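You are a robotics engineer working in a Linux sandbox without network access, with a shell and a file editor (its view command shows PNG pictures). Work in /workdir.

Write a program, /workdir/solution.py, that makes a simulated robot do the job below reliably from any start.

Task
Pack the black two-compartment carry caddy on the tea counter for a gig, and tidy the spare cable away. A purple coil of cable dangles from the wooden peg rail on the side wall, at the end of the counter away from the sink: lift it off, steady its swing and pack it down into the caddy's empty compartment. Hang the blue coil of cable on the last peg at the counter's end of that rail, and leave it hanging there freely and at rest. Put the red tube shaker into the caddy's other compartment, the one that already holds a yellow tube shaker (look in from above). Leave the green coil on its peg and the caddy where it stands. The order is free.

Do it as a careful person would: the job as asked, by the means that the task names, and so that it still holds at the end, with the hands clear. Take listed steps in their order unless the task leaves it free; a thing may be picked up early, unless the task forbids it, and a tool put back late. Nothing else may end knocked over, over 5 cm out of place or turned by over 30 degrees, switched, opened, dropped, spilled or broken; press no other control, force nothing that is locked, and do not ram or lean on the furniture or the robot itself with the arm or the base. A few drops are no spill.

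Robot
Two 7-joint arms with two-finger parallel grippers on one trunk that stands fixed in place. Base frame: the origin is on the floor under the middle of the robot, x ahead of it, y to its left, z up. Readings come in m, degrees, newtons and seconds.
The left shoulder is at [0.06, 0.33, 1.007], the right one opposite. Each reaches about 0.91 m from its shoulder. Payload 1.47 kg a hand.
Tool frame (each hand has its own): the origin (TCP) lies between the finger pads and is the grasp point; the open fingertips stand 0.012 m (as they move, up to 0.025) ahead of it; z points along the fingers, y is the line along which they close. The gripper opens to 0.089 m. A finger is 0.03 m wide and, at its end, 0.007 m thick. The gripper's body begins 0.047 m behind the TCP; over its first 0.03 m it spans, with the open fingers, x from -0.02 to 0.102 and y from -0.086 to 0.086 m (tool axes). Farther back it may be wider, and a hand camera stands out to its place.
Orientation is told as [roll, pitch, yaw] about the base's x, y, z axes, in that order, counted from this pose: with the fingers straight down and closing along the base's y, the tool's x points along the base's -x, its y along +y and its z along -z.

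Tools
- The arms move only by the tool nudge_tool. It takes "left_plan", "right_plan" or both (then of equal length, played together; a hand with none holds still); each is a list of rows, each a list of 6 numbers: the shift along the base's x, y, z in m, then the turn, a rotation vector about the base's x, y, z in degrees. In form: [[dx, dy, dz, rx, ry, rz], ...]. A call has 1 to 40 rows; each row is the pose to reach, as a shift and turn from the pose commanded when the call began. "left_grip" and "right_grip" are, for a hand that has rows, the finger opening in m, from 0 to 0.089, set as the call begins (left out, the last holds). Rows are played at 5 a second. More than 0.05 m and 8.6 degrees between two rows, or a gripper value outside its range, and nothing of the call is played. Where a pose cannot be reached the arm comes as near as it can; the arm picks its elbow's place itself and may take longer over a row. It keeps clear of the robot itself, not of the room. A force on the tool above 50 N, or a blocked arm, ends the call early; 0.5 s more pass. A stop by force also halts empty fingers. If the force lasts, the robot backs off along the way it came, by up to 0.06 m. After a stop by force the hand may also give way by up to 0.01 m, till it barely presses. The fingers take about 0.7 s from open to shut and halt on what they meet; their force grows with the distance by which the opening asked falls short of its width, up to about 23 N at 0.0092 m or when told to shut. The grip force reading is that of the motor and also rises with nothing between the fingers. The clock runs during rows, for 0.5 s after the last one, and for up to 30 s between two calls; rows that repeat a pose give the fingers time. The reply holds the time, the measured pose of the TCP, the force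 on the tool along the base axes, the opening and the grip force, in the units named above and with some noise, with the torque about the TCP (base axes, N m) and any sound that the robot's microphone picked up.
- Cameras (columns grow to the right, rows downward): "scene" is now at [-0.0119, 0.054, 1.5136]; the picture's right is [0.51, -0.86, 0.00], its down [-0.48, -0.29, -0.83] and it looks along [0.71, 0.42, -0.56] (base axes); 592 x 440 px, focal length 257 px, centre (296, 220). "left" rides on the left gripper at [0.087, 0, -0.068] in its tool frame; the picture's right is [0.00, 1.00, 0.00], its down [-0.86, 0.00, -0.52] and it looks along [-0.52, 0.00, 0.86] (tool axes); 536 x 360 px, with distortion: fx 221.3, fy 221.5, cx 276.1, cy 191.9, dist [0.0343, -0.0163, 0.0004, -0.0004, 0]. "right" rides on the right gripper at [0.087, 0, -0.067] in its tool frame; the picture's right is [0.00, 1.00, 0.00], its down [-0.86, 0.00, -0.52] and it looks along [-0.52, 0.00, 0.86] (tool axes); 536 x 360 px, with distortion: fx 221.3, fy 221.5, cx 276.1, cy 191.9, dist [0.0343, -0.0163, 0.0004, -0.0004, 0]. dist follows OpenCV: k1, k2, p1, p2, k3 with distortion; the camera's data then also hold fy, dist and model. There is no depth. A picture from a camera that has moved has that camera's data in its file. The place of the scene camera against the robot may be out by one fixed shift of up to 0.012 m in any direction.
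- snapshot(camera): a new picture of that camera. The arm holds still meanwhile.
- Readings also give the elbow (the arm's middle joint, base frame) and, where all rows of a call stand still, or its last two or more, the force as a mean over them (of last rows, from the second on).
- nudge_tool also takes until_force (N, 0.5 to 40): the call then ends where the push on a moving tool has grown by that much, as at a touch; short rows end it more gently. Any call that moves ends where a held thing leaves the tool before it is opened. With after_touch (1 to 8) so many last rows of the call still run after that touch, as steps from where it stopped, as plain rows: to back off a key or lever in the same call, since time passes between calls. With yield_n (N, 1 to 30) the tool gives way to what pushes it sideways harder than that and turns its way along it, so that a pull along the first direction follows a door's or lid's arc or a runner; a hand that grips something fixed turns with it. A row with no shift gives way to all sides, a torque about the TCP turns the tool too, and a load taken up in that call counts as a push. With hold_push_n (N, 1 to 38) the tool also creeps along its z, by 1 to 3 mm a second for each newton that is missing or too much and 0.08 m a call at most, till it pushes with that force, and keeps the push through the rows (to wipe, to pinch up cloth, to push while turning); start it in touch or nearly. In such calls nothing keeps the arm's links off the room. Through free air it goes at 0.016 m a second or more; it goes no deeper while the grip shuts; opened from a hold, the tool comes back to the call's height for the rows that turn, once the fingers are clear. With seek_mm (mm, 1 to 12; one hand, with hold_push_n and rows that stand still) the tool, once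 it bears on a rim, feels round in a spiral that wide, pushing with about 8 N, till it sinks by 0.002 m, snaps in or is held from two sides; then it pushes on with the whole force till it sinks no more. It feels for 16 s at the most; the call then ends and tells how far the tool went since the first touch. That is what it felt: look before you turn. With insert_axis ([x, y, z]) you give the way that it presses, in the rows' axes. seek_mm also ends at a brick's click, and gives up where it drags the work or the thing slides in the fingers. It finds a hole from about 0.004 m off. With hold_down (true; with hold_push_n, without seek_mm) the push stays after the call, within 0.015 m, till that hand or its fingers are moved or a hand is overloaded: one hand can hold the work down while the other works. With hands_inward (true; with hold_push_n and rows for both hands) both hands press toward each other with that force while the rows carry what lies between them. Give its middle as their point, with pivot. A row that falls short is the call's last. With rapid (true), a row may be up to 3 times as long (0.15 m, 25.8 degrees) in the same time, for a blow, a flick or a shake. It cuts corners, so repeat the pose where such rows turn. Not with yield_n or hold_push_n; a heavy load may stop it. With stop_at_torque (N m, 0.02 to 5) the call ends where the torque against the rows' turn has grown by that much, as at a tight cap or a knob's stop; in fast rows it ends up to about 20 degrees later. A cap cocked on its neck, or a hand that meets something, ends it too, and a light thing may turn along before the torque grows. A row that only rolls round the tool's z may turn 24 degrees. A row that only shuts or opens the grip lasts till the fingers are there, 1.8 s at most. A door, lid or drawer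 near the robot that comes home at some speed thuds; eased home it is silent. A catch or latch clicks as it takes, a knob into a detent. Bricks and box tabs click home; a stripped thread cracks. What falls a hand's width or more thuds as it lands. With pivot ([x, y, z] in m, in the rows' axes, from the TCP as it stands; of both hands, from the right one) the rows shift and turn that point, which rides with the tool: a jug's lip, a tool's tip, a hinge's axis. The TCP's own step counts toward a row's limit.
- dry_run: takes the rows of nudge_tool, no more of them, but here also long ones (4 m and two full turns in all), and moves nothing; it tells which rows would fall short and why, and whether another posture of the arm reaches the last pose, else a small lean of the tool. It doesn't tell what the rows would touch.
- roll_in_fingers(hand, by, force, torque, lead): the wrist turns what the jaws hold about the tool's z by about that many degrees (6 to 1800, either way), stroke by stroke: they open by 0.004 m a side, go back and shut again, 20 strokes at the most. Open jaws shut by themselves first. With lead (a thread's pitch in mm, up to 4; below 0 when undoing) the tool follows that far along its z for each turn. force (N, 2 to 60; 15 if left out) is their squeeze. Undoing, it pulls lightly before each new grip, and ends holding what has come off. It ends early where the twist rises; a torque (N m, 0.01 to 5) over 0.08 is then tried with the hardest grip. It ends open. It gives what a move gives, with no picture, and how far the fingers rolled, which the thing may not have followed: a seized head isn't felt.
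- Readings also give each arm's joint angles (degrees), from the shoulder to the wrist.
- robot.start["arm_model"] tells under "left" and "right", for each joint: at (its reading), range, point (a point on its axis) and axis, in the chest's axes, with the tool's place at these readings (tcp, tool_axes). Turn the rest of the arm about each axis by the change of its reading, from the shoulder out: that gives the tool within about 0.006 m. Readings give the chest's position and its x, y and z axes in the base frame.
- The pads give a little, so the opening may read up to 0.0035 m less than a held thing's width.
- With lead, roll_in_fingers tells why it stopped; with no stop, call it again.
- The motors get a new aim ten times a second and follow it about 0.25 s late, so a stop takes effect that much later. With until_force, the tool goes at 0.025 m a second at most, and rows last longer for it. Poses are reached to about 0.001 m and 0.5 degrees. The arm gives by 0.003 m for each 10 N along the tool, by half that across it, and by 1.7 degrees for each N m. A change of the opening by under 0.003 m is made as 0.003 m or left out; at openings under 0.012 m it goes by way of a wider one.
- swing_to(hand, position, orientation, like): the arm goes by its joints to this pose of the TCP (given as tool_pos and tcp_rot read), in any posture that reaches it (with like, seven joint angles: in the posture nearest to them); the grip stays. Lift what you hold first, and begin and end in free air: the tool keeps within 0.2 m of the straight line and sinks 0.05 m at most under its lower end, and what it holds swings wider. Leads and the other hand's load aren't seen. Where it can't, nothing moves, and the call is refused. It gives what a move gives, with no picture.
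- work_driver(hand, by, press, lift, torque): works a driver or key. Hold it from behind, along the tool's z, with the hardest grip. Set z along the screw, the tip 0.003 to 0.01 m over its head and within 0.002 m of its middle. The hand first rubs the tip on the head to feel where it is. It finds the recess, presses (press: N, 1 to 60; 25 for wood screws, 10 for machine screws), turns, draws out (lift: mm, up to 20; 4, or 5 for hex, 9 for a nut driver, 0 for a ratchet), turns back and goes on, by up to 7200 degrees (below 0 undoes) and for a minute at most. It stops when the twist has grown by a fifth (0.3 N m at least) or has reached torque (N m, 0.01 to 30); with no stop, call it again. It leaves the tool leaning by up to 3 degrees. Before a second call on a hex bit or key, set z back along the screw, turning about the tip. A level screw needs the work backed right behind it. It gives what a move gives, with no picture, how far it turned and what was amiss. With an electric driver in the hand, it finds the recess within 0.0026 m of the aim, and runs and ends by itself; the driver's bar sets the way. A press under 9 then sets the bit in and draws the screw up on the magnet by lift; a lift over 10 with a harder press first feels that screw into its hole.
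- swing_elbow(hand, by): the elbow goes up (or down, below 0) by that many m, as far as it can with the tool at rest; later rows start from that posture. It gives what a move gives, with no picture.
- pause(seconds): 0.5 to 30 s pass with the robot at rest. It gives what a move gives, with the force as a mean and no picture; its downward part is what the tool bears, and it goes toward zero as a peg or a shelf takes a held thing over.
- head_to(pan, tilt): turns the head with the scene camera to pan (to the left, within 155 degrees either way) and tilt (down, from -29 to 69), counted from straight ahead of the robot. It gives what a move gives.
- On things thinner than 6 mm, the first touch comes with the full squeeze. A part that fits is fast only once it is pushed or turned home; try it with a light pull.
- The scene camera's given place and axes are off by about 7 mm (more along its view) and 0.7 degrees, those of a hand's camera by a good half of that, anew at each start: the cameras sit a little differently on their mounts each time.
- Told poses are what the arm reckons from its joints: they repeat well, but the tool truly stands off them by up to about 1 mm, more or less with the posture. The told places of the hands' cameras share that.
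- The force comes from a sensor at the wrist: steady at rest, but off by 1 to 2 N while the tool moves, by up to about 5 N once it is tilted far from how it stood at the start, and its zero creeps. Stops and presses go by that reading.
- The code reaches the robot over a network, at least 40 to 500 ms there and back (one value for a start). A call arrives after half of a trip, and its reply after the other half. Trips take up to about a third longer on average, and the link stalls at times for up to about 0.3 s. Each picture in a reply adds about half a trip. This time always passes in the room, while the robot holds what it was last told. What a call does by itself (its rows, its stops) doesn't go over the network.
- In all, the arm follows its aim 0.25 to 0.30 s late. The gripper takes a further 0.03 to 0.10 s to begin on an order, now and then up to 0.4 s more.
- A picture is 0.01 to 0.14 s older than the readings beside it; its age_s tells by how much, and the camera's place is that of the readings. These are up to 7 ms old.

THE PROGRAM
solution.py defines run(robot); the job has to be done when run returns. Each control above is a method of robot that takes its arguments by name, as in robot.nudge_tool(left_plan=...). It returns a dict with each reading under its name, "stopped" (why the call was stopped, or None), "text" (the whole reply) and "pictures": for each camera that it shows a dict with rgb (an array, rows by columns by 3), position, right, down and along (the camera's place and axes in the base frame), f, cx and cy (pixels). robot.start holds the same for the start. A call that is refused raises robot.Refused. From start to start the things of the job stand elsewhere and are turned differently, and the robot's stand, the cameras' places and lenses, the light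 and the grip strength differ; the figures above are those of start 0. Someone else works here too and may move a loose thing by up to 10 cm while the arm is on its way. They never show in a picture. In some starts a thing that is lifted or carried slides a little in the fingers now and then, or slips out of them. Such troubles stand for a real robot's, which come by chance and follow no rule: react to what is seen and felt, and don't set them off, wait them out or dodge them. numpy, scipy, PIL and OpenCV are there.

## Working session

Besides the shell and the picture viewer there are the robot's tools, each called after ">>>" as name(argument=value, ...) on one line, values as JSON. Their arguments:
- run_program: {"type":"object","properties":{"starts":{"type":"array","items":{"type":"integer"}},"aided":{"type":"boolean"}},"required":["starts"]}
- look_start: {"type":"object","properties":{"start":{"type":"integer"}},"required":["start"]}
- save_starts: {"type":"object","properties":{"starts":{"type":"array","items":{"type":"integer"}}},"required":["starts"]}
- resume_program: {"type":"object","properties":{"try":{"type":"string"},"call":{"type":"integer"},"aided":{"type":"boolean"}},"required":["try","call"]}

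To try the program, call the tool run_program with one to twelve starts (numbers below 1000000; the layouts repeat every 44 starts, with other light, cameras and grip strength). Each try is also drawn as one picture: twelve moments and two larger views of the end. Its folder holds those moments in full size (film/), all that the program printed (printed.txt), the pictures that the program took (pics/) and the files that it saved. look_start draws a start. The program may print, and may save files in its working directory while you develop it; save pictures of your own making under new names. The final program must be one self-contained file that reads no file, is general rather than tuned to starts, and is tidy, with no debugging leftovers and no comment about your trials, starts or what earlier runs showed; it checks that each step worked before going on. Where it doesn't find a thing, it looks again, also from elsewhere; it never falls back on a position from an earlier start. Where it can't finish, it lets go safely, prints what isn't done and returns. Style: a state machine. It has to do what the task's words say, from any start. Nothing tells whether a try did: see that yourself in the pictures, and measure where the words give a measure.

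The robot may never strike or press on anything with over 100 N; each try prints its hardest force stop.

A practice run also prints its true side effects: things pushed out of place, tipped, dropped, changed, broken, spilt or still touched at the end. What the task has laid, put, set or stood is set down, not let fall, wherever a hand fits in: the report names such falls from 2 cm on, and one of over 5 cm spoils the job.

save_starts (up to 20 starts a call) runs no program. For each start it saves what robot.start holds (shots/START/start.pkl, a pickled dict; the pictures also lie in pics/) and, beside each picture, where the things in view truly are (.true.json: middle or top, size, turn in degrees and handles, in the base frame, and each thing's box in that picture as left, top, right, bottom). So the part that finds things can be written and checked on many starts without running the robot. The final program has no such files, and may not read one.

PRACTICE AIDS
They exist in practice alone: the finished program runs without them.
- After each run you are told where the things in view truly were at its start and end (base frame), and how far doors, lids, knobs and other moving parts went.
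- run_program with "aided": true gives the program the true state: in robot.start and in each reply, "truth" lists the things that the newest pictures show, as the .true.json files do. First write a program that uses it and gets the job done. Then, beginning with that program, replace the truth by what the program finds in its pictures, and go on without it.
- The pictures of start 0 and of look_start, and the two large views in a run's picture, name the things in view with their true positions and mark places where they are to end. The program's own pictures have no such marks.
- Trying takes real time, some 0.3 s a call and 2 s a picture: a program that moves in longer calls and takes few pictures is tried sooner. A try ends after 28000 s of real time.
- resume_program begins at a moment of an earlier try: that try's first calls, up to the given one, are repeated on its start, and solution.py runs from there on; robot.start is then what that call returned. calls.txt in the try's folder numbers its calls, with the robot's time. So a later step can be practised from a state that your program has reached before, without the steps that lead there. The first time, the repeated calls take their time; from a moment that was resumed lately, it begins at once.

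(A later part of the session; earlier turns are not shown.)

>>> run_program(starts=[232,233,234,235,236,237,238,239,240,241,242,243])

```text
start 232: the program ran to its end; ended at 526 s after 167 calls; force stops 0; side effects: none; picture: runs/024_start232/film.png
truly, at the start (base frame, m): coiled cable middle [0.42, 0.496, 1.297], turned 0.0 degrees; coiled cable middle [0.666, 0.373, 0.921], turned -166.0 degrees; tube shaker middle [0.83, 0.001, 0.97], turned 94.0 degrees
truly, at the end (base frame, m): coiled cable middle [0.587, -0.015, 0.999], turned -143.0 degrees; caddy top [0.575, -0.014, 0.914], turned 90.0 degrees; coiled cable middle [0.419, 0.479, 1.301], turned -180.0 degrees; right cable peg top [0.42, 0.455, 1.374], turned 0.0 degrees; tube shaker middle [0.701, 0.115, 0.974], turned 49.0 degrees; caddy top [0.692, -0.014, 0.914], turned 90.0 degrees; carry caddy middle [0.633, -0.014, 1.015], turned 90.0 degrees; coffee machine pod lever middle [0.835, 0.106, 1.145], turned to -0.0 degrees (shut 0.0, open 95.0); tube shaker middle [0.718, -0.148, 0.974], turned 0.0 degrees
truly, parts that move: coffee machine pod lever turns from 0 (shut) to 95 (open) degrees: -0 at the start, -0 to -0 on the way, -0 at the end; kettle lid turns from 0 (shut) to 82 (open) degrees: -0 at the start, -0 to -0 on the way, -0 at the end; coffee machine brew button slides from 0 (shut) to 2 (open) mm: -0 at the start, -0 to -0 on the way, -0 at the end; top tea counter drawer slides from 0 (shut) to 475 (open) mm: 0 at the start, 0 to 0 on the way, 0 at the end; kettle switch turns from 0 (shut) to 14 (open) degrees: -0 at the start, -0 to -0 on the way, -0 at the end; second tea counter drawer slides from 0 (shut) to 475 (open) mm: 0 at the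 start, 0 to 0 on the way, 0 at the end
done

start 233: the program ran to its end; ended at 337 s after 122 calls; force stops 0; side effects: none; picture: runs/024_start233/film.png
truly, at the start (base frame, m): coiled cable middle [0.648, 0.054, 1.297], turned -45.0 degrees; caddy top [0.438, -0.424, 0.914], turned 45.0 degrees; coiled cable middle [0.742, -0.191, 0.921], turned 39.0 degrees; right cable peg top [0.619, 0.025, 1.374], turned -45.0 degrees; tube shaker middle [0.808, -0.368, 0.97], turned 47.0 degrees; coiled cable middle [0.323, 0.379, 1.297], turned -45.0 degrees; carry caddy middle [0.479, -0.465, 1.015], turned 45.0 degrees; tube shaker middle [0.444, -0.62, 0.974], turned -45.0 degrees; coffee machine pod lever middle [0.708, -0.524, 1.145], turned to -0.0 degrees (shut 0.0, open 95.0)
truly, at the end (base frame, m): coiled cable middle [0.434, -0.443, 0.999], turned 174.0 degrees; caddy top [0.438, -0.425, 0.914], turned 45.0 degrees; coiled cable middle [0.634, 0.037, 1.299], turned 136.0 degrees; right cable peg top [0.619, 0.025, 1.374], turned -45.0 degrees; tube shaker middle [0.533, -0.51, 0.974], turned -149.0 degrees; coiled cable middle [0.323, 0.379, 1.297], turned -45.0 degrees; carry caddy middle [0.48, -0.466, 1.015], turned 45.0 degrees; coffee machine pod lever middle [0.708, -0.524, 1.145], turned to -0.0 degrees (shut 0.0, open 95.0); tube shaker middle [0.444, -0.62, 0.974], turned -45.0 degrees
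truly, parts that move: coffee machine pod lever turns from 0 (shut) to 95 (open) degrees: -0 at the start, -0 to -0 on the way, -0 at the end; coffee machine brew button slides from 0 (shut) to 2 (open) mm: -0 at the start, -0 to -0 on the way, -0 at the end; top tea counter drawer slides from 0 (shut) to 475 (open) mm: 0 at the start, 0 to 0 on the way, 0 at the end; kettle switch turns from 0 (shut) to 14 (open) degrees: -0 at the start, -0 to -0 on the way, -0 at the end; kettle lid turns from 0 (shut) to 82 (open) degrees: -0 at the start, -0 to -0 on the way, -0 at the end; second tea counter drawer slides from 0 (shut) to 475 (open) mm: 0 at the start, 0 to 0 on the way, 0 at the end
done

start 234: the program ran to its end; ended at 482 s after 151 calls; force stops 0; side effects: none; picture: runs/024_start234/film.png
truly, at the start (base frame, m): coiled cable middle [0.42, 0.496, 1.297], turned 0.0 degrees; coiled cable middle [0.63, 0.365, 0.921], turned 180.0 degrees; tube shaker middle [0.828, 0.285, 0.97], turned -164.0 degrees
truly, at the end (base frame, m): coiled cable middle [0.591, 0.029, 1.004], turned -22.0 degrees; caddy top [0.575, 0.055, 0.914], turned 90.0 degrees; coiled cable middle [0.421, 0.482, 1.301], turned -176.0 degrees; right cable peg top [0.42, 0.455, 1.374], turned 0.0 degrees; tube shaker middle [0.718, 0.099, 0.974], turned 158.0 degrees; caddy top [0.692, 0.055, 0.914], turned 90.0 degrees; coffee machine pod lever middle [0.835, 0.175, 1.145], turned to -0.0 degrees (shut 0.0, open 95.0); carry caddy middle [0.633, 0.055, 1.015], turned 90.0 degrees; tube shaker middle [0.718, -0.079, 0.974], turned 0.0 degrees
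truly, parts that move: coffee machine pod lever turns from 0 (shut) to 95 (open) degrees: -0 at the start, -0 to -0 on the way, -0 at the end; kettle switch turns from 0 (shut) to 14 (open) degrees: -0 at the start, -0 to -0 on the way, -0 at the end; kettle lid turns from 0 (shut) to 82 (open) degrees: -0 at the start, -0 to -0 on the way, -0 at the end; coffee machine brew button slides from 0 (shut) to 2 (open) mm: -0 at the start, -0 to -0 on the way, -0 at the end; top tea counter drawer slides from 0 (shut) to 475 (open) mm: 0 at the start, 0 to 0 on the way, 0 at the end; second tea counter drawer slides from 0 (shut) to 475 (open) mm: 0 at the start, 0 to 0 on the way, 0 at the end
done

start 235: the program ran to its end; ended at 356 s after 123 calls; force stops 0; side effects: none; picture: runs/024_start235/film.png
truly, at the start (base frame, m): coiled cable middle [0.37, 0.496, 1.297], turned 0.0 degrees; coiled cable middle [0.563, 0.37, 0.921], turned -87.0 degrees; right cable peg top [0.37, 0.455, 1.374], turned 0.0 degrees; tube shaker middle [0.72, 0.275, 0.97], turned 148.0 degrees
truly, at the end (base frame, m): coiled cable middle [0.538, -0.045, 1.0], turned -138.0 degrees; caddy top [0.525, -0.041, 0.914], turned 90.0 degrees; coiled cable middle [0.369, 0.478, 1.302], turned -1.0 degrees; right cable peg top [0.37, 0.455, 1.374], turned 0.0 degrees; tube shaker middle [0.665, -0.017, 0.974], turned 118.0 degrees; caddy top [0.642, -0.04, 0.914], turned 90.0 degrees; carry caddy middle [0.584, -0.04, 1.015], turned 90.0 degrees; tube shaker middle [0.668, -0.175, 0.974], turned 0.0 degrees
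truly, parts that move: coffee machine pod lever turns from 0 (shut) to 95 (open) degrees: -0 at the start, -0 to -0 on the way, -0 at the end; kettle switch turns from 0 (shut) to 14 (open) degrees: -0 at the start, -0 to -0 on the way, -0 at the end; kettle lid turns from 0 (shut) to 82 (open) degrees: -0 at the start, -0 to -0 on the way, -0 at the end; coffee machine brew button slides from 0 (shut) to 2 (open) mm: -0 at the start, -0 to -0 on the way, -0 at the end; top tea counter drawer slides from 0 (shut) to 475 (open) mm: 0 at the start, 0 to 0 on the way, 0 at the end; second tea counter drawer slides from 0 (shut) to 475 (open) mm: 0 at the start, 0 to 0 on the way, 0 at the end
done

start 236: the program ran to its end; ended at 342 s after 127 calls; force stops 0; side effects: none; picture: runs/024_start236/film.png
truly, at the start (base frame, m): coiled cable middle [0.648, 0.054, 1.297], turned -45.0 degrees; caddy top [0.425, -0.388, 0.914], turned 45.0 degrees; coiled cable middle [0.685, -0.187, 0.921], turned -147.0 degrees; right cable peg top [0.619, 0.025, 1.374], turned -45.0 degrees; tube shaker middle [0.793, -0.324, 0.97], turned -123.0 degrees; coiled cable middle [0.323, 0.379, 1.297], turned -45.0 degrees; carry caddy middle [0.466, -0.429, 1.015], turned 45.0 degrees; tube shaker middle [0.431, -0.584, 0.974], turned -45.0 degrees; coffee machine pod lever middle [0.694, -0.488, 1.145], turned to -0.0 degrees (shut 0.0, open 95.0)
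truly, at the end (base frame, m): coiled cable middle [0.435, -0.386, 0.997], turned 175.0 degrees; caddy top [0.425, -0.388, 0.914], turned 45.0 degrees; coiled cable middle [0.632, 0.037, 1.301], turned -43.0 degrees; right cable peg top [0.619, 0.025, 1.374], turned -45.0 degrees; tube shaker middle [0.495, -0.482, 0.974], turned 55.0 degrees; caddy top [0.508, -0.471, 0.914], turned 45.0 degrees; coiled cable middle [0.323, 0.379, 1.297], turned -45.0 degrees; coffee machine pod lever middle [0.694, -0.488, 1.145], turned to -0.0 degrees (shut 0.0, open 95.0); carry caddy middle [0.466, -0.43, 1.015], turned 45.0 degrees; tube shaker middle [0.431, -0.584, 0.974], turned -45.0 degrees
truly, parts that move: coffee machine pod lever turns from 0 (shut) to 95 (open) degrees: -0 at the start, -0 to -0 on the way, -0 at the end; kettle switch turns from 0 (shut) to 14 (open) degrees: -0 at the start, -0 to -0 on the way, -0 at the end; coffee machine brew button slides from 0 (shut) to 2 (open) mm: -0 at the start, -0 to -0 on the way, -0 at the end; top tea counter drawer slides from 0 (shut) to 475 (open) mm: 0 at the start, 0 to 0 on the way, 0 at the end; kettle lid turns from 0 (shut) to 82 (open) degrees: -0 at the start, -0 to -0 on the way, -0 at the end; second tea counter drawer slides from 0 (shut) to 475 (open) mm: 0 at the start, 0 to 0 on the way, 0 at the end
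done

start 237: the program ran to its end; ended at 310 s after 105 calls; force stops 0; side effects: none; picture: runs/024_start237/film.png
truly, at the start (base frame, m): coiled cable middle [0.42, 0.496, 1.297], turned 0.0 degrees; caddy top [0.666, -0.011, 0.914], turned 1.0 degrees; coiled cable middle [0.616, 0.33, 0.921], turned -3.0 degrees; tube shaker middle [0.637, 0.163, 0.97], turned 112.0 degrees; caddy top [0.668, -0.128, 0.914], turned 1.0 degrees; tube shaker middle [0.535, -0.156, 0.974], turned -89.0 degrees
truly, at the end (base frame, m): coiled cable middle [0.663, -0.033, 1.003], turned 142.0 degrees; caddy top [0.666, -0.011, 0.914], turned 1.0 degrees; coiled cable middle [0.421, 0.484, 1.301], turned -3.0 degrees; right cable peg top [0.42, 0.455, 1.374], turned 0.0 degrees; tube shaker middle [0.704, -0.135, 0.974], turned 178.0 degrees; caddy top [0.668, -0.128, 0.914], turned 1.0 degrees; tube shaker middle [0.535, -0.157, 0.974], turned -89.0 degrees; carry caddy middle [0.667, -0.07, 1.015], turned 1.0 degrees; coffee machine pod lever middle [0.835, 0.162, 1.145], turned to -0.0 degrees (shut 0.0, open 95.0)
truly, parts that move: coffee machine pod lever turns from 0 (shut) to 95 (open) degrees: -0 at the start, -0 to -0 on the way, -0 at the end; kettle switch turns from 0 (shut) to 14 (open) degrees: -0 at the start, -0 to -0 on the way, -0 at the end; kettle lid turns from 0 (shut) to 82 (open) degrees: -0 at the start, -0 to -0 on the way, -0 at the end; top tea counter drawer slides from 0 (shut) to 475 (open) mm: 0 at the start, 0 to 0 on the way, 0 at the end; second tea counter drawer slides from 0 (shut) to 475 (open) mm: 0 at the start, 0 to 0 on the way, 0 at the end
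done

start 238: the program ran to its end; ended at 346 s after 127 calls; force stops 0; side effects: none; picture: runs/024_start238/film.png
truly, at the start (base frame, m): coiled cable middle [0.648, 0.054, 1.297], turned -45.0 degrees; caddy top [0.436, -0.422, 0.914], turned 45.0 degrees; coiled cable middle [0.742, -0.196, 0.921], turned -41.0 degrees; right cable peg top [0.619, 0.025, 1.374], turned -45.0 degrees; tube shaker middle [0.844, -0.33, 0.97], turned -19.0 degrees; coiled cable middle [0.323, 0.379, 1.297], turned -45.0 degrees; carry caddy middle [0.477, -0.463, 1.015], turned 45.0 degrees; tube shaker middle [0.442, -0.618, 0.974], turned -45.0 degrees; coffee machine pod lever middle [0.705, -0.522, 1.145], turned to -0.0 degrees (shut 0.0, open 95.0)
truly, at the end (base frame, m): coiled cable middle [0.446, -0.426, 0.999], turned 178.0 degrees; caddy top [0.436, -0.422, 0.914], turned 45.0 degrees; coiled cable middle [0.638, 0.048, 1.299], turned -40.0 degrees; right cable peg top [0.619, 0.025, 1.374], turned -45.0 degrees; tube shaker middle [0.525, -0.518, 0.974], turned 129.0 degrees; caddy top [0.519, -0.505, 0.914], turned 45.0 degrees; coiled cable middle [0.323, 0.379, 1.297], turned -45.0 degrees; carry caddy middle [0.478, -0.463, 1.015], turned 45.0 degrees; tube shaker middle [0.442, -0.618, 0.974], turned -45.0 degrees
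truly, parts that move: coffee machine pod lever turns from 0 (shut) to 95 (open) degrees: -0 at the start, -0 to -0 on the way, -0 at the end; coffee machine brew button slides from 0 (shut) to 2 (open) mm: -0 at the start, -0 to -0 on the way, -0 at the end; top tea counter drawer slides from 0 (shut) to 475 (open) mm: 0 at the start, 0 to 0 on the way, 0 at the end; kettle switch turns from 0 (shut) to 14 (open) degrees: -0 at the start, -0 to -0 on the way, -0 at the end; kettle lid turns from 0 (shut) to 82 (open) degrees: -0 at the start, -0 to -0 on the way, -0 at the end; second tea counter drawer slides from 0 (shut) to 475 (open) mm: 0 at the start, 0 to 0 on the way, 0 at the end
done

start 239: the program ran to its end; ended at 306 s after 104 calls; force stops 0; side effects: none; picture: runs/024_start239/film.png
truly, at the start (base frame, m): coiled cable middle [0.719, 0.054, 1.297], turned -45.0 degrees; coiled cable middle [0.706, -0.258, 0.921], turned 142.0 degrees; right cable peg top [0.689, 0.025, 1.374], turned -45.0 degrees; tube shaker middle [0.84, -0.362, 0.97], turned -34.0 degrees; coiled cable middle [0.393, 0.379, 1.297], turned -45.0 degrees; carry caddy middle [0.463, -0.503, 1.015], turned 45.0 degrees; tube shaker middle [0.428, -0.657, 0.974], turned -45.0 degrees; coffee machine pod lever middle [0.691, -0.561, 1.145], turned to -0.0 degrees (shut 0.0, open 95.0)
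truly, at the end (base frame, m): coiled cable middle [0.436, -0.478, 1.002], turned 58.0 degrees; caddy top [0.422, -0.462, 0.914], turned 45.0 degrees; coiled cable middle [0.698, 0.036, 1.302], turned 136.0 degrees; right cable peg top [0.689, 0.025, 1.374], turned -45.0 degrees; tube shaker middle [0.514, -0.561, 0.974], turned 68.0 degrees; caddy top [0.505, -0.544, 0.914], turned 45.0 degrees; coiled cable middle [0.393, 0.379, 1.297], turned -45.0 degrees; carry caddy middle [0.463, -0.503, 1.015], turned 45.0 degrees; coffee machine pod lever middle [0.691, -0.561, 1.145], turned to -0.0 degrees (shut 0.0, open 95.0); tube shaker middle [0.428, -0.657, 0.974], turned -45.0 degrees
truly, parts that move: coffee machine pod lever turns from 0 (shut) to 95 (open) degrees: -0 at the start, -0 to -0 on the way, -0 at the end; kettle lid turns from 0 (shut) to 82 (open) degrees: -0 at the start, -0 to -0 on the way, -0 at the end; kettle switch turns from 0 (shut) to 14 (open) degrees: -0 at the start, -0 to -0 on the way, -0 at the end; coffee machine brew button slides from 0 (shut) to 2 (open) mm: -0 at the start, -0 to -0 on the way, -0 at the end; top tea counter drawer slides from 0 (shut) to 475 (open) mm: 0 at the start, 0 to 0 on the way, 0 at the end; second tea counter drawer slides from 0 (shut) to 475 (open) mm: 0 at the start, 0 to 0 on the way, 0 at the end
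done

start 240: the program ran to its end; ended at 258 s after 64 calls; force stops 0; side effects: none; picture: runs/024_start240/film.png
truly, at the start (base frame, m): coiled cable middle [0.86, 0.337, 1.297], turned -45.0 degrees; coiled cable middle [0.921, 0.084, 0.921], turned 138.0 degrees; right cable peg top [0.831, 0.308, 1.374], turned -45.0 degrees; tube shaker middle [1.143, 0.033, 0.97], turned 118.0 degrees; coiled cable middle [0.535, 0.662, 1.297], turned -45.0 degrees; tube shaker middle [0.655, -0.336, 0.974], turned -45.0 degrees
truly, at the end (base frame, m): coiled cable middle [0.667, -0.129, 0.996], turned 46.0 degrees; caddy top [0.65, -0.14, 0.914], turned 45.0 degrees; coiled cable middle [0.921, 0.084, 0.921], turned 138.0 degrees; right cable peg top [0.831, 0.308, 1.374], turned -45.0 degrees; tube shaker middle [1.143, 0.033, 0.97], turned 118.0 degrees; carry caddy middle [0.691, -0.181, 1.015], turned 45.0 degrees; coffee machine pod lever middle [0.918, -0.24, 1.145], turned to -0.0 degrees (shut 0.0, open 95.0); tube shaker middle [0.655, -0.336, 0.974], turned -45.0 degrees
truly, parts that move: coffee machine pod lever turns from 0 (shut) to 95 (open) degrees: -0 at the start, -0 to -0 on the way, -0 at the end; coffee machine brew button slides from 0 (shut) to 2 (open) mm: -0 at the start, -0 to -0 on the way, -0 at the end; top tea counter drawer slides from 0 (shut) to 475 (open) mm: 0 at the start, 0 to 0 on the way, 0 at the end; kettle switch turns from 0 (shut) to 14 (open) degrees: -0 at the start, -0 to -0 on the way, -0 at the end
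no arm reaches the blue thing with a grasp that is of use | no arm reaches the blue thing with a grasp that is of use | no arm reaches the blue thing with a grasp that is of use | ..7.. | not done: the blue coil doesn't hang on the last peg; the red shaker isn't in the yellow shaker's compartment

start 241: the program ran to its end; ended at 446 s after 163 calls; force stops 0; side effects: none; picture: runs/024_start241/film.png
truly, at the start (base frame, m): coiled cable middle [0.42, 0.546, 1.297], turned 0.0 degrees; coiled cable middle [0.652, 0.394, 0.921], turned -173.0 degrees; right cable peg top [0.42, 0.505, 1.374], turned 0.0 degrees; tube shaker middle [0.852, 0.499, 0.97], turned -5.0 degrees
truly, at the end (base frame, m): coiled cable middle [0.634, 0.076, 0.999], turned 26.0 degrees; caddy top [0.625, 0.06, 0.914], turned 90.0 degrees; coiled cable middle [0.419, 0.529, 1.301], turned -174.0 degrees; right cable peg top [0.42, 0.505, 1.374], turned 0.0 degrees; tube shaker middle [0.756, 0.186, 0.974], turned -39.0 degrees; caddy top [0.742, 0.06, 0.914], turned 90.0 degrees; carry caddy middle [0.684, 0.06, 1.015], turned 90.0 degrees; tube shaker middle [0.768, -0.074, 0.974], turned 0.0 degrees
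truly, parts that move: coffee machine pod lever turns from 0 (shut) to 95 (open) degrees: -0 at the start, -0 to -0 on the way, -0 at the end; kettle switch turns from 0 (shut) to 14 (open) degrees: -0 at the start, -0 to -0 on the way, -0 at the end; kettle lid turns from 0 (shut) to 82 (open) degrees: -0 at the start, -0 to -0 on the way, -0 at the end; coffee machine brew button slides from 0 (shut) to 2 (open) mm: -0 at the start, -0 to -0 on the way, -0 at the end; top tea counter drawer slides from 0 (shut) to 475 (open) mm: 0 at the start, 0 to 0 on the way, 0 at the end; second tea counter drawer slides from 0 (shut) to 475 (open) mm: 0 at the start, 0 to 0 on the way, 0 at the end
done

start 242: the program ran to its end; ended at 394 s after 132 calls; force stops 0; side effects: none; picture: runs/024_start242/film.png
truly, at the start (base frame, m): coiled cable middle [0.683, 0.019, 1.297], turned -45.0 degrees; coiled cable middle [0.755, -0.211, 0.921], turned 93.0 degrees; right cable peg top [0.654, -0.011, 1.374], turned -45.0 degrees; tube shaker middle [0.943, -0.351, 0.97], turned -137.0 degrees; coiled cable middle [0.358, 0.344, 1.297], turned -45.0 degrees; carry caddy middle [0.523, -0.509, 1.015], turned 45.0 degrees; tube shaker middle [0.487, -0.663, 0.974], turned -45.0 degrees
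truly, at the end (base frame, m): coiled cable middle [0.492, -0.471, 0.998], turned -10.0 degrees; caddy top [0.482, -0.467, 0.914], turned 45.0 degrees; coiled cable middle [0.666, 0.002, 1.301], turned 135.0 degrees; right cable peg top [0.654, -0.011, 1.374], turned -45.0 degrees; tube shaker middle [0.58, -0.546, 0.974], turned -163.0 degrees; caddy top [0.565, -0.55, 0.914], turned 45.0 degrees; carry caddy middle [0.523, -0.509, 1.015], turned 45.0 degrees; tube shaker middle [0.488, -0.663, 0.974], turned -45.0 degrees
truly, parts that move: coffee machine pod lever turns from 0 (shut) to 95 (open) degrees: -0 at the start, -0 to -0 on the way, -0 at the end; top tea counter drawer slides from 0 (shut) to 475 (open) mm: 0 at the start, 0 to 0 on the way, 0 at the end; kettle lid turns from 0 (shut) to 82 (open) degrees: -0 at the start, -0 to -0 on the way, -0 at the end; second tea counter drawer slides from 0 (shut) to 475 (open) mm: 0 at the start, 0 to 0 on the way, 0 at the end; kettle switch turns from 0 (shut) to 14 (open) degrees: -0 at the start, -0 to -0 on the way, -0 at the end
done

start 243: the program ran to its end; ended at 467 s after 166 calls; force stops 0; side effects: none; picture: runs/024_start243/film.png
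truly, at the start (base frame, m): coiled cable middle [0.719, 0.054, 1.297], turned -45.0 degrees; coiled cable middle [0.762, -0.188, 0.921], turned 114.0 degrees; right cable peg top [0.689, 0.025, 1.374], turned -45.0 degrees; tube shaker middle [0.851, -0.373, 0.97], turned 137.0 degrees; coiled cable middle [0.393, 0.379, 1.297], turned -45.0 degrees; carry caddy middle [0.554, -0.47, 1.015], turned 45.0 degrees; tube shaker middle [0.519, -0.624, 0.974], turned -45.0 degrees
truly, at the end (base frame, m): coiled cable middle [0.53, -0.425, 0.998], turned 98.0 degrees; caddy top [0.514, -0.428, 0.914], turned 45.0 degrees; coiled cable middle [0.707, 0.044, 1.3], turned 138.0 degrees; right cable peg top [0.689, 0.025, 1.374], turned -45.0 degrees; tube shaker middle [0.588, -0.529, 0.974], turned -4.0 degrees; caddy top [0.596, -0.511, 0.914], turned 45.0 degrees; coiled cable middle [0.393, 0.379, 1.297], turned -45.0 degrees; carry caddy middle [0.555, -0.47, 1.015], turned 45.0 degrees; coffee machine pod lever middle [0.782, -0.528, 1.145], turned to -0.0 degrees (shut 0.0, open 95.0); tube shaker middle [0.519, -0.624, 0.974], turned -45.0 degrees
truly, parts that move: coffee machine pod lever turns from 0 (shut) to 95 (open) degrees: -0 at the start, -0 to -0 on the way, -0 at the end; kettle switch turns from 0 (shut) to 14 (open) degrees: -0 at the start, -0 to -0 on the way, -0 at the end; kettle lid turns from 0 (shut) to 82 (open) degrees: -0 at the start, -0 to -0 on the way, -0 at the end; coffee machine brew button slides from 0 (shut) to 2 (open) mm: -0 at the start, -0 to -0 on the way, -0 at the end; top tea counter drawer slides from 0 (shut) to 475 (open) mm: 0 at the start, 0 to 0 on the way, 0 at the end; second tea counter drawer slides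 from 0 (shut) to 475 (open) mm: 0 at the start, 0 to 0 on the way, 0 at the end
carry (red): stopped in row 9 (right hand): the held thing left the tool; the commanded pose is now the measur | done
```

```bash
cd /workdir; grep -H "moved\|not seen\|parking" runs/02[34]_*/trace.txt | cut -c1-120; grep -H "caddy \[" runs/02[34]_*/trace.txt | sed 's/.*caddy//' | tr -d '[]' | awk '{d=sqrt($1*$1+$2*$2); if(d>6||$4>2||$4<-2) print}'; echo pivots; grep -h "pivot" runs/02[34]_*/trace.txt | tr -d '[]' | awk '{d=sqrt($2*$2+$3*$3+$4*$4); if(d>9) print}'; echo inhand; grep -H "in hand \[" runs/02[34]_*/trace.txt | tr -d '[]' | awk '{d=sqrt($4*$4+$5*$5+$6*$6); e=sqrt($7*$7+$8*$8+$9*$9); if(d>8||e>8) print}'; echo lower; grep -H "lower False" runs/02[34]_*/trace.txt | cut -c1-90; grep -il "fall\|fell" runs/02[34]_*/*.txt; for s in 232 234 241; do echo == $s; sed -n '/plan red/,$p' runs/024_start$s/trace.txt | cut -c1-40 | tr '\n' ';'; echo; done
```

```text
runs/024_start232/trace.txt:   in hand: not seen
runs/024_start232/trace.txt:   in hand: not seen
runs/024_start243/trace.txt:   in hand: not seen
 11. -1.  0. -2.0 0.89 1.0
  9. -3.  0. -1.0 0.94 0.81
 1. 6. 0. 2.0 0.79 0.97
pivots
   pivot -8.  6.  0.
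   pivot 16.  3. -0.
   pivot 10. -8. -0.
   pivot 12.  5. -0.
   pivot 13.  2.  0.
   pivot  9.  3. -0.
   pivot  8.  5. -0.
   pivot 8. 7. 0.
   pivot 7. 6. 0.
   pivot 7. 6. 0.
   pivot 11. 10. -0.
   pivot -9.  9. -0.
   pivot 8. 9. 0.
   pivot 9. 6. 0.
   pivot 12.  6.  0.
   pivot 9. 6. 0.
   pivot -9.  6. -0.
   pivot 8. 5. 0.
   pivot 8. 5. 0.
   pivot  8.  6. -0.
   pivot -7. -6. -0.
   pivot 2. 9. 0.
   pivot  4.  9. -0.
   pivot -4.  9.  0.
   pivot -6. 12. -0.
   pivot -6. 10. -0.
   pivot -12.   4.   0.
   pivot  9.  3. -0.
   pivot 14.  3.  0.
   pivot -5.  8. -0.
inhand
runs/023_start220/trace.txt:   in hand  0. -1.  9. 2. 9. 1.
runs/023_start221/trace.txt:   in hand  1. -4.  8.  -1. -11.  -0.
runs/023_start222/trace.txt:   in hand  2.  3. 12. -5. 12. -3.
runs/023_start223/trace.txt:   in hand -4.  1.  9. -5. 12. -2.
runs/023_start224/trace.txt:   in hand -0.  2.  8. -3.  9. -2.
runs/023_start224/trace.txt:   in hand  5.  0. 22. 0. 1. 0.
runs/023_start224/trace.txt:   in hand -1.  0.  8. -0. -2.  0.
runs/023_start225/trace.txt:   in hand -0.  1.  8. -4.  7. -2.
runs/023_start225/trace.txt:   in hand 0. 1. 8. -4.  6. -2.
runs/023_start225/trace.txt:   in hand 2. 1. 6. -5.  6. -3.
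runs/023_start225/trace.txt:   in hand 1. 1. 6. -5.  6. -3.
runs/023_start225/trace.txt:   in hand -5. -1.  7. 4. 2. 4.
runs/023_start225/trace.txt:   in hand -9. -0. 11.  6. -0.  6.
runs/023_start225/trace.txt:   in hand -9. -1. 10.  6. -1.  6.
runs/023_start225/trace.txt:   in hand -5. -0.  7. 4. 2. 4.
runs/023_start225/trace.txt:   in hand -9. -0. 10.  6. -1.  6.
runs/023_start225/trace.txt:   in hand -10.  -2.  11.  7. -1.  7.
runs/023_start225/trace.txt:   in hand -9.  0. 12. -6. -1. -5.
runs/023_start225/trace.txt:   in hand -6. -0.  6. -0. -4.  0.
runs/023_start226/trace.txt:   in hand  2.  3. 10. -7. 10. -4.
runs/023_start227/trace.txt:   in hand -8. -2. 13.  8. -5.  4.
runs/023_start228/trace.txt:   in hand  3. -1.  8. 5. 9. 3.
runs/023_start229/trace.txt:   in hand -4.  0.  7. -7. -4. -3.
runs/023_start229/trace.txt:   in hand -6. -0.  9. -6. -5. -3.
runs/023_start229/trace.txt:   in hand -13.  -2.  10. 5. 5. 6.
runs/023_start230/trace.txt:   in hand -1.  2.  9. -4.  7. -2.
runs/023_start230/trace.txt:   in hand 1. 0. 8. -5.  8. -3.
runs/024_start232/trace.txt:   in hand  3.  4. 11. -6. 10. -3.
runs/024_start233/trace.txt:   in hand 1. 2. 6. -5.  6. -3.
runs/024_start233/trace.txt:   in hand 1. 3. 6. -5.  7. -2.
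runs/024_start234/trace.txt:   in hand  1. -2.  8.  4. 10.  2.
runs/024_start235/trace.txt:   in hand 0. 3. 9. -5.  8. -3.
runs/024_start236/trace.txt:   in hand  5.  0. 13.  0. -2. -0.
runs/024_start236/trace.txt:   in hand  3. -0. 10. -0. -2. -0.
runs/024_start237/trace.txt:   in hand -1.  1.  8. -4.  7. -2.
runs/024_start237/trace.txt:   in hand -0.  1.  6. -5.  8. -3.
runs/024_start239/trace.txt:   in hand -3.  3. 10. -5. -0. -3.
runs/024_start239/trace.txt:   in hand -3.  5.  1. -8. -4.  0.
runs/024_start239/trace.txt:   in hand   1.   0. -11.  0.  2. -0.
runs/024_start240/trace.txt:   in hand -6.  0.  7. -4. -1. -2.
runs/024_start240/trace.txt:   in hand -7.  2. 12. -7. -5. -4.
runs/024_start241/trace.txt:   in hand -1. -2.  8. 6. 7. 3.
runs/024_start242/trace.txt:   in hand -0. -1. 11. 6. 7. 3.
runs/024_start243/trace.txt:   in hand -5.  2. 10. -6.  6. -3.
runs/024_start243/trace.txt:   in hand -3.  2.  6. -5. 12. -2.
runs/024_start243/trace.txt:   in hand  6.  0. 26.  0. -0.  0.
lower
runs/023_start228/trace.txt:   lower False -0.0001 0.014 [-0.5 -0.2 -1.1]
runs/024_start241/trace.txt:   lower False 0.0006 0.028 [ 0.2 -0.1 -0.6]
== 232
   plan red None inf 0;   detour 2.11 inf None left;   plan red None inf 1;   detour 1.98 4.46 right left;[approach t=324 call 103];   approach [-5. -1.  0.];   approach [-0. -0.  0.];[take t=341 call 109];   there 0.48 0.97;   width 0.0475;[steady t=356 call 116];   in hand: not seen;   caddy [-0. -0.  0.] 0.0 0.84 1.0;[carry t=358 call 119] cpu 189 mem 346;   in hand: not seen;[lower t=386 call 124];   lower True -0.0001 0 [-0.4 -0.3  0.4];[release t=392 call 126];   out 0.5 0.0756;   rest [-5. -1.  0.] False;   rest [-0. -0.  0.] False;[choose t=403 call 132] cpu 207 mem 346;[plan t=403 call 132];   plan red left 2.61 0;[approach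 t=441 call 133];   approach [ 3. -3.  0.];   approach [0. 0. 0.];[take t=457 call 138];   there 0.76 0.96;   width 0.0468;[steady t=472 call 145];   in hand [-0. -0.  1.] [-0.  0.  0.];   caddy [ 0. -0.  0.] 0.0 0.84 1.0;[carry t=474 call 148] cpu 269 mem 346;   in hand [ 1.  0. -1.] [ 0. -0.  0.];[lower t=486 call 151];   lower True 0.0014 -0.0 [ 0.9 -0.1 -0.;[release t=496 call 154];   out 1.1 0.0562;   out 0.9 0.0562;   out 1.0 0.0562;   rest [ 2. -6. -4.] True;   rest [-0.  0.  0.] True;[choose t=512 call 162] cpu 279 mem 346;[inspect t=512 call 162];   caddy [ 0. -1.  0.] 1.0 0.84 0.92;[choose t=526 call 167] cpu 282 mem 347;[finish t=526 call 167] cpu 282 mem 347;done;
== 234
   plan red None inf 0;   detour 1.86 1.43 left left;[approach t=259 call 91];   approach [ -7. -10.   0.];   approach [0. 0. 0.];[take t=314 call 98];   there 0.09 0.87;   width 0.0471;[steady t=333 call 105];   in hand [-0.  0. -0.] [-0. -0. -0.];   caddy [ 1. -2.  0.] -1.0 0.8 1.0;[carry t=335 call 108] cpu 122 mem 349;   in hand [ 0. -0.  6.] [ 0. -2. -0.];[lower t=344 call 110];   lower True 0.0037 0 [ 0.3 -0.1 -0.1];[release t=350 call 112];   out 0.9 0.076;   rest [-1. -5. -4.] False;   rest [-0.  0.  0.] False;[choose t=362 call 118] cpu 129 mem 349;[plan t=362 call 118];   plan red left 1.86 0;[approach t=362 call 118];   approach [-3.  7.  0.];   approach [-0. -0.  0.];[take t=410 call 123];   there 0.54 0.75;   width 0.0477;[steady t=426 call 130];   in hand [-0.  0.  0.] [ 0.  0. -0.];   caddy [ 3. -4.  0.] -0.0 0.77 0.77;[carry t=428 call 133] cpu 172 mem 349;   in hand [ 1.  0. -0.] [-0.  1.  0.];[lower t=446 call 137];   lower True 0.0006 -0.0 [-0.2 -0.3  0.;[release t=457 call 140];   out 1.3 0.0564;   out 1.2 0.0564;   out 1.0 0.0564;   rest [0. 0. 0.] True;[choose t=470 call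 146] cpu 183 mem 349;[inspect t=470 call 146];   caddy [ 1. -0.  0.] -0.0 0.79 0.99;[choose t=481 call 151] cpu 186 mem 349;[finish t=481 call 151] cpu 186 mem 349;done;
== 241
   plan red None inf 0;   detour 2.61 0.18 left left;[approach t=260 call 103];   approach [5. 0. 0.];   approach [0. 0. 0.];[take t=293 call 109];   there 0.81 0.87;   width 0.0476;[steady t=307 call 116];   in hand [ 0. -0.  1.] [-0. -1. -0.];   caddy [1. 1. 0.] 1.0 0.78 0.99;[carry t=309 call 119] cpu 108 mem 375;   in hand [-0. -0. -2.] [0. 1. 0.];[lower t=318 call 122];   lower True 0.0007 0 [ 0.3 -0.5  0.6];[release t=323 call 124];   out 1.0 0.0764;   rest [11. -4. -1.] False;   rest [-0.  0.  0.] False;[choose t=335 call 130] cpu 116 mem 375;[plan t=335 call 130];   plan red left 2.61 0;[approach t=335 call 130];   approach [-11.   1.   0.];   approach [ 0. -0.  0.];[take t=380 call 136];   there 0.77 0.98;   width 0.0476;[steady t=394 call 143];   in hand [ 0.  0. -0.] [0. 0. 0.];   caddy [ 4. -2.  0.] 1.0 0.77 0.95;[carry t=395 call 146] cpu 158 mem 375;   in hand [ 2.  0. -0.] [-0. -0.  0.];[lower t=413 call 149];   lower False 0.0006 0.028 [ 0.2 -0.1 -;[release t=421 call 152];   out 0.7 0.0756;   out 0.7 0.0756;   out 0.7 0.0756;   rest [0. 0. 0.] True;[choose t=431 call 158] cpu 171 mem 375;[inspect t=431 call 158];[choose t=446 call 163] cpu 174 mem 375;[finish t=446 call 163] cpu 174 mem 375;done;
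```

View /workdir/runs/024_start243/film.png

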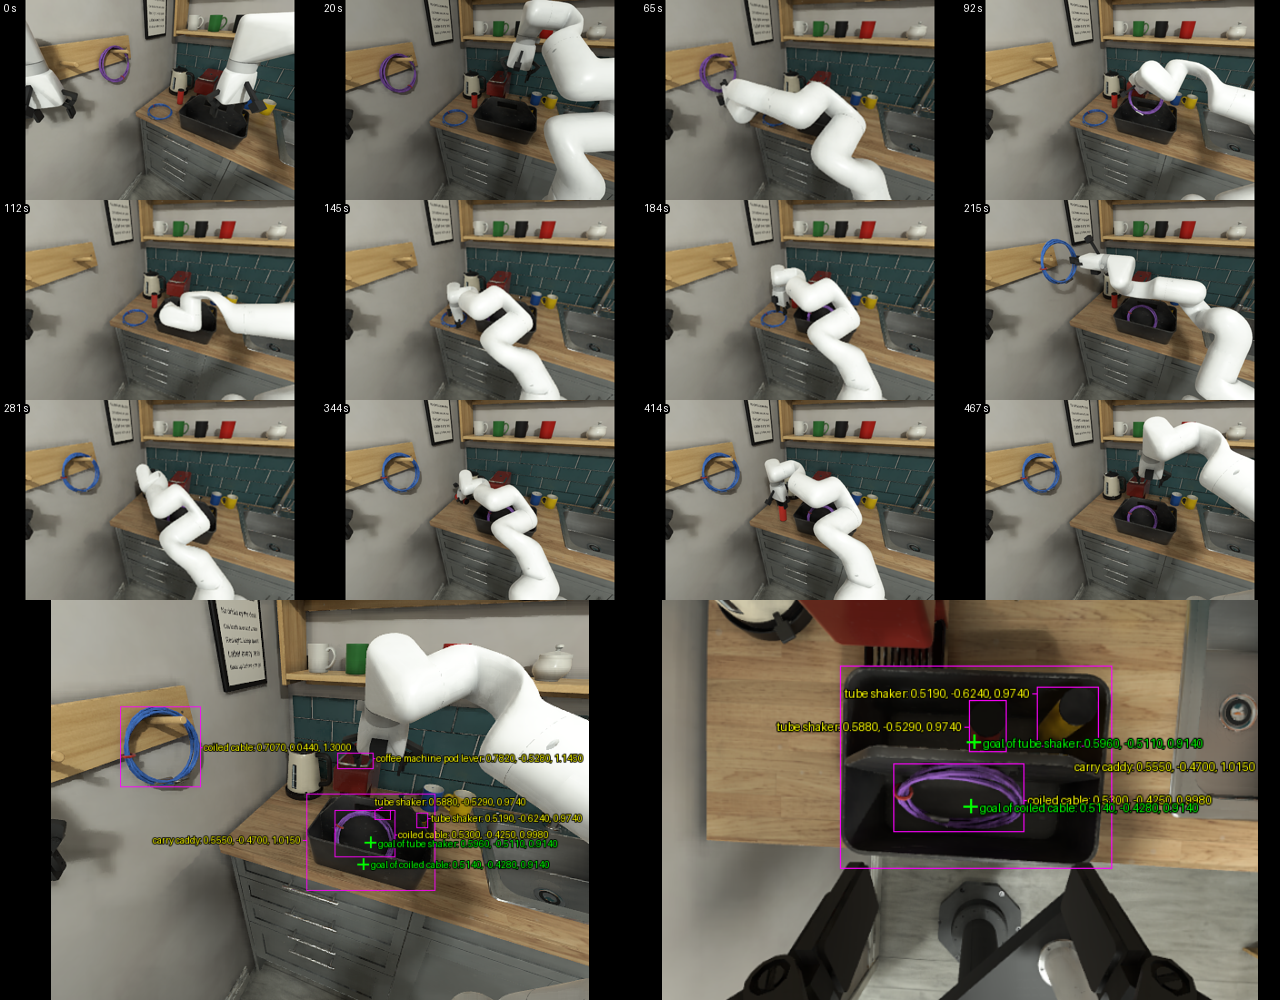

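```bash
cd /workdir/dev; cp -r /workdir/dev /tmp/dev_backup_7; awk 'length>120 {print FILENAME":"FNR": "$0}' p1_kin.py p2_plan.py p3_world.py p4_see.py p5_body.py p6_scene.py p7_job.py | sed 's/^p\(.\)_[a-z]*.py/\1/'
```

```text
1:137:         return span - np.hypot(np.linalg.norm(shoulder[..., :2], axis=-1) - np.linalg.norm(wrist[:2]), shoulder[..., 2] - wrist[2])
1:160:             lean = -np.sum(axis5 * u0, axis=1) * along / (np.sum(axis5 * v0, axis=1) * np.linalg.norm(across, axis=1) + 1e-12)
2:9:     [2, 0, 0, 0.18, 0.05], [2, 0.006, 0.009, 0.232, 0.053], [2, 0.02, 0.021, 0.272, 0.052], [2, 0.045, 0.022, 0.294, 0.051],
2:14:     [5, -0.03, 0.016, 0.636, 0.051], [5, -0.093, 0, 0.634, 0.049], [5, -0.067, 0.008, 0.661, 0.048], [5, -0.099, 0, 0.686, 0.046]])
2:118:         least = np.minimum(least, (np.linalg.norm(others[0] - centres[:, None], axis=2) - others[1]).min(axis=1) - radius)
2:173:         """Poses and their costs; for a thorough search also copies that are off by up to the spread, in their own axes."""
2:306:             promise = left + [0.6 * route.cost + 0.015 * route.uses for route in tree] - random.gumbel(0, 0.1, left.shape)
2:309:             wanted, ends = self.aims(parents, goals[pick], choices.ways[owner[pick], 0], last, min(0.5 + 0.1 * attempt, 2))
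2:321:                 costs = np.where(ease > ARM_SQUEEZE, choices.cost(which, q, ease) + [route.cost for route, _ in arrived], np.inf)
2:329:         """For each route, a posture and a tool pose to go on to: the goal's if it is the last step, else ones on the way."""
2:352:         return [route.then(ends[i], after[i], lengths[i], ease[i], gap[i]) if ease[i] > needs[0] and gap[i] > needs[1] else None
2:370:         spins = Rotation.from_rotvec(self.random.normal(0, 8, (count, 3)) * self.random.random((count, 1)), degrees=True)
2:372:         ends = np.array([pose(here[:3, 3] + shift, spin @ here[:3, :3]) for shift, spin in zip(shifts, spins.as_matrix())])
3:29: MACHINE_BLOCKS = np.array([[[-0.07, -0.068, 0], [0.165, 0.068, 0.132]], [[-0.151, -0.068, 0.132], [0.165, 0.068, 0.225]]])
3:35:             + [box(machine, [-0.165, -0.062, 0], [0, 0.062, 0.045], 0.01), box(machine, [-0.135, -0.025, 0.1], [0, 0.025, 0.14]),
3:42:             + [box(kettle, [-0.016, -0.142, 0.03], [0.016, 0.09, 0.21]), box(kettle, [-0.11, -0.065, 0], [-0.06, -0.03, 0.048])])
3:58:         boxes.append(box(place, [-radius, -radius, 0], [radius, radius, np.linalg.norm(PEG_TIP - PEG_ROOT) + margin], radius))
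3:101:     return place[2, 3] - (COIL_RADIUS * tilted + COIL_HALF_THICK if name in COILS else SHAKER_HALF * upright + SHAKER_RADIUS * tilted)
3:151:     """A shaker rolls away if it falls, so it is best carried upright, no higher than need be, and well over the counter."""
3:219:     ways = np.stack([moved(tools, 0.055 * Z + 0.12 * out), moved(tools, 0.03 * Z), tools, moved(tools, back=0.09)], axis=1)
3:233:                          for foot, top, short, cost in leans for along in (0, 0.022, -0.022, 0.044, -0.044) for face in FACES])
3:240:     ways = np.stack([moved(tools, 0.15 * Z), moved(tools, 0.03 * Z), tools, moved(tools, back=0.04), moved(tools, back=0.085)], axis=1)
3:261:         for rise, share in ((COUNTER_TOP + CADDY_HEIGHT + SHAKER_HALF + 0.028 - middles[:, 2], 1), (np.full(len(tools), 0.08), 0.4)):
3:262:             tilt = Rotation.from_rotvec(share * lean * axes @ turn(Z, swing), degrees=True).as_matrix().reshape(-1, 3, 3)
3:275:     tools, costs = spun([place @ face for place in places for face in FACES], grasp), np.repeat(costs, len(FACES) * len(SPINS))
3:277:     ways = np.stack([moved(tools, 0.07 * Z), moved(tools, 0.025 * Z), tools, moved(tools, 0.055 * Z, back=0.03)], axis=1)
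4:65:         self.lens = np.array([[picture["f"], 0, picture["cx"]], [0, picture.get("fy", picture["f"]), picture["cy"]], [0, 0, 1]])
4:102:         known = cv2.resize(cv2.erode(np.float32(on_wood | on_tiles).reshape(rays.shape[:2]), np.ones((3, 3))), self.size)
4:106:         maps["cap"] = np.minimum(np.minimum(maps["plain"], maps["dark"] + 0.5), 0.5 * known * cv2.erode(np.float32(to_caddy > 5), np.ones((9, 9))))
4:155:         return np.where(z > 0.02, fx * x / depth + cx, np.float32(-9)), fy * y / depth + cy, np.sqrt(x * x + y * y + depth * depth)
4:165:             angle += np.sum(np.maximum(np.sum((eye - points) * areas, axis=0), 0) / np.linalg.norm(eye - points, axis=0) ** 3)
4:226:     """Rays of pixels with their evidence for wood and tiles: from all over the pictures, or from near colour borders."""
4:236:         samples.append((view.position, view.rays(u, v).T, np.float32(weight * wood[v, u]), np.float32(weight * teal[v, u])))
4:275:             mesh = np.concatenate([np.linspace(a, b, int(np.ceil(np.linalg.norm(b - a, axis=1).mean() / spacing)), False)
4:300:     tub = [(*CADDY_FOOT, 0.02, 0), (*CADDY_RIM, CADDY_CORNER, CADDY_HEIGHT), (0, CADDY_RIM[1] - CADDY_RIM[0], 0, CADDY_HEIGHT)]
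4:330:     """The best sighting near a guess; spread tells how far it may be off along and about its own axes, or those given."""
4:337:         change = climb(lambda p: support(views, shape, varied(about, p) @ rest, blur) - tether * np.sum((p / (spread + 1e-6)) ** 4, axis=1),
4:345:     values = np.concatenate([support(views, shape, part, 0.6 * reach) for part in np.array_split(guesses, len(guesses) // 400 + 1)])
4:390:         return fit(pinches) + head_fit(moved(pinches, changes[:, 6:] @ head_view.axes[:2])) - 1.3e-5 * strain(changes, spread)
5:52:         centres = np.concatenate([arm_centres(arm, arm.links(self.joints(hand)))[0], apply(self.tool(hand), shape[:, :3])])
5:57:         return View(camera, picture, self.gains[camera], np.concatenate([self.balls(hand, 0.012, 0.004) for hand in HANDS]))
5:70:             halfway = between(self.tool(hand), target, np.linalg.norm(shift) / 1.5 + 1e-6, np.linalg.norm(spin) / 1.5 + 1e-6)[0]
6:27:         caddy = [] if self.caddy is None else caddy_boxes(self.caddy) + [box(self.caddy, [*-CADDY_FOOT, -0.001], [*CADDY_FOOT, 0])]
6:69:         found = refine(self.prepare([view]), self.shapes["rough_caddy"], self.caddy if before is None else before, (0.05, 0.05, 0, 0, 0, 8))
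6:77:             self.caddy, self.yellow = (found.pose @ np.linalg.inv(before) @ place for place in (self.caddy, self.yellow))
6:87:         rests = [(self.on_counter(0.02, own=pose(COIL_HALF_THICK * Z, frame(-Z, X))), LEVEL), (hung, (0.005, 0.008, 0.01, 1, 1, 0))]
6:101:         return best if best.fit > 0.1 and best.shown > 0.25 and walls.gap(balls[None, :, :3], balls[:, 3])[0] > -0.018 else None
6:162:         places = self.on_counter(0.025, x=(COUNTER_FRONT + edge, 0.45), y=(SINK_Y[1] + edge, COUNTER_Y[1] - edge), own=own)
6:164:         costs = (tightness(obstacles.gap(carried(places, balls), balls[:, 3]), 0.008, 0.08) + 2 * np.linalg.norm(middles - origin, axis=1)
6:174:         spots = np.array([[x, y, z] for x in (0.055, 0.065, 0.073, 0.08) for y in np.linspace(-0.126, 0.126, 13) for z in (0, 0.014, 0.028, 0.04)])
7:35:         self.aside = None           # the hand for which the thing is set down within easy reach; None: it goes to its goal
7:68:         return Planner(self.body.arms[hand], self.obstacles(hand, without, counter, True), hand_balls(COIL_OPENING), self.effort > 0)
7:81:             self.way_in, self.way_out = self.body.travel(self.hand, choices, self.obstacles(self.hand, without), load, care)
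7:91:                 self.body.travel(other, parkings(Planner(self.body.arms[other], obstacles, ()), self.work_zone()), obstacles)
7:129:             grasps = [(coil_grasp(tilt, flip, lead), 0.003 * abs(tilt)) for tilt in range(-45, 46, 15) for flip in (1, -1)]
7:185:         """A hand and a grasp; and, if the thing had better be brought nearer first, the hand that is to take it from there."""
7:215:         """Takes the open hand out; a coil whose weight comes along on a finger is stood down again before it goes on."""
7:230:         """The pose in the tool's frame, near the expected one, in which the hand's view shows the held thing; or None."""
7:366:         """Brings the fingers round the thing, shuts them and lifts it clear; a poor pinch is tried anew further along."""
7:382:         if self.name in COILS and not self.scene.hangs(self.name) and self.pinches < 3 and body.opening(hand) > COIL_SEATED:
7:406:         if self.has_slid() and self.name == "red" and not self.setbacks and (np.abs(self.grasp[:3, 3]) > SHAKER_HELD).any():
7:470:         way = np.array([body.tool(hand)] + [shifted(target, offset * 0.5 ** i) for i, target in enumerate(self.way_out)])
```

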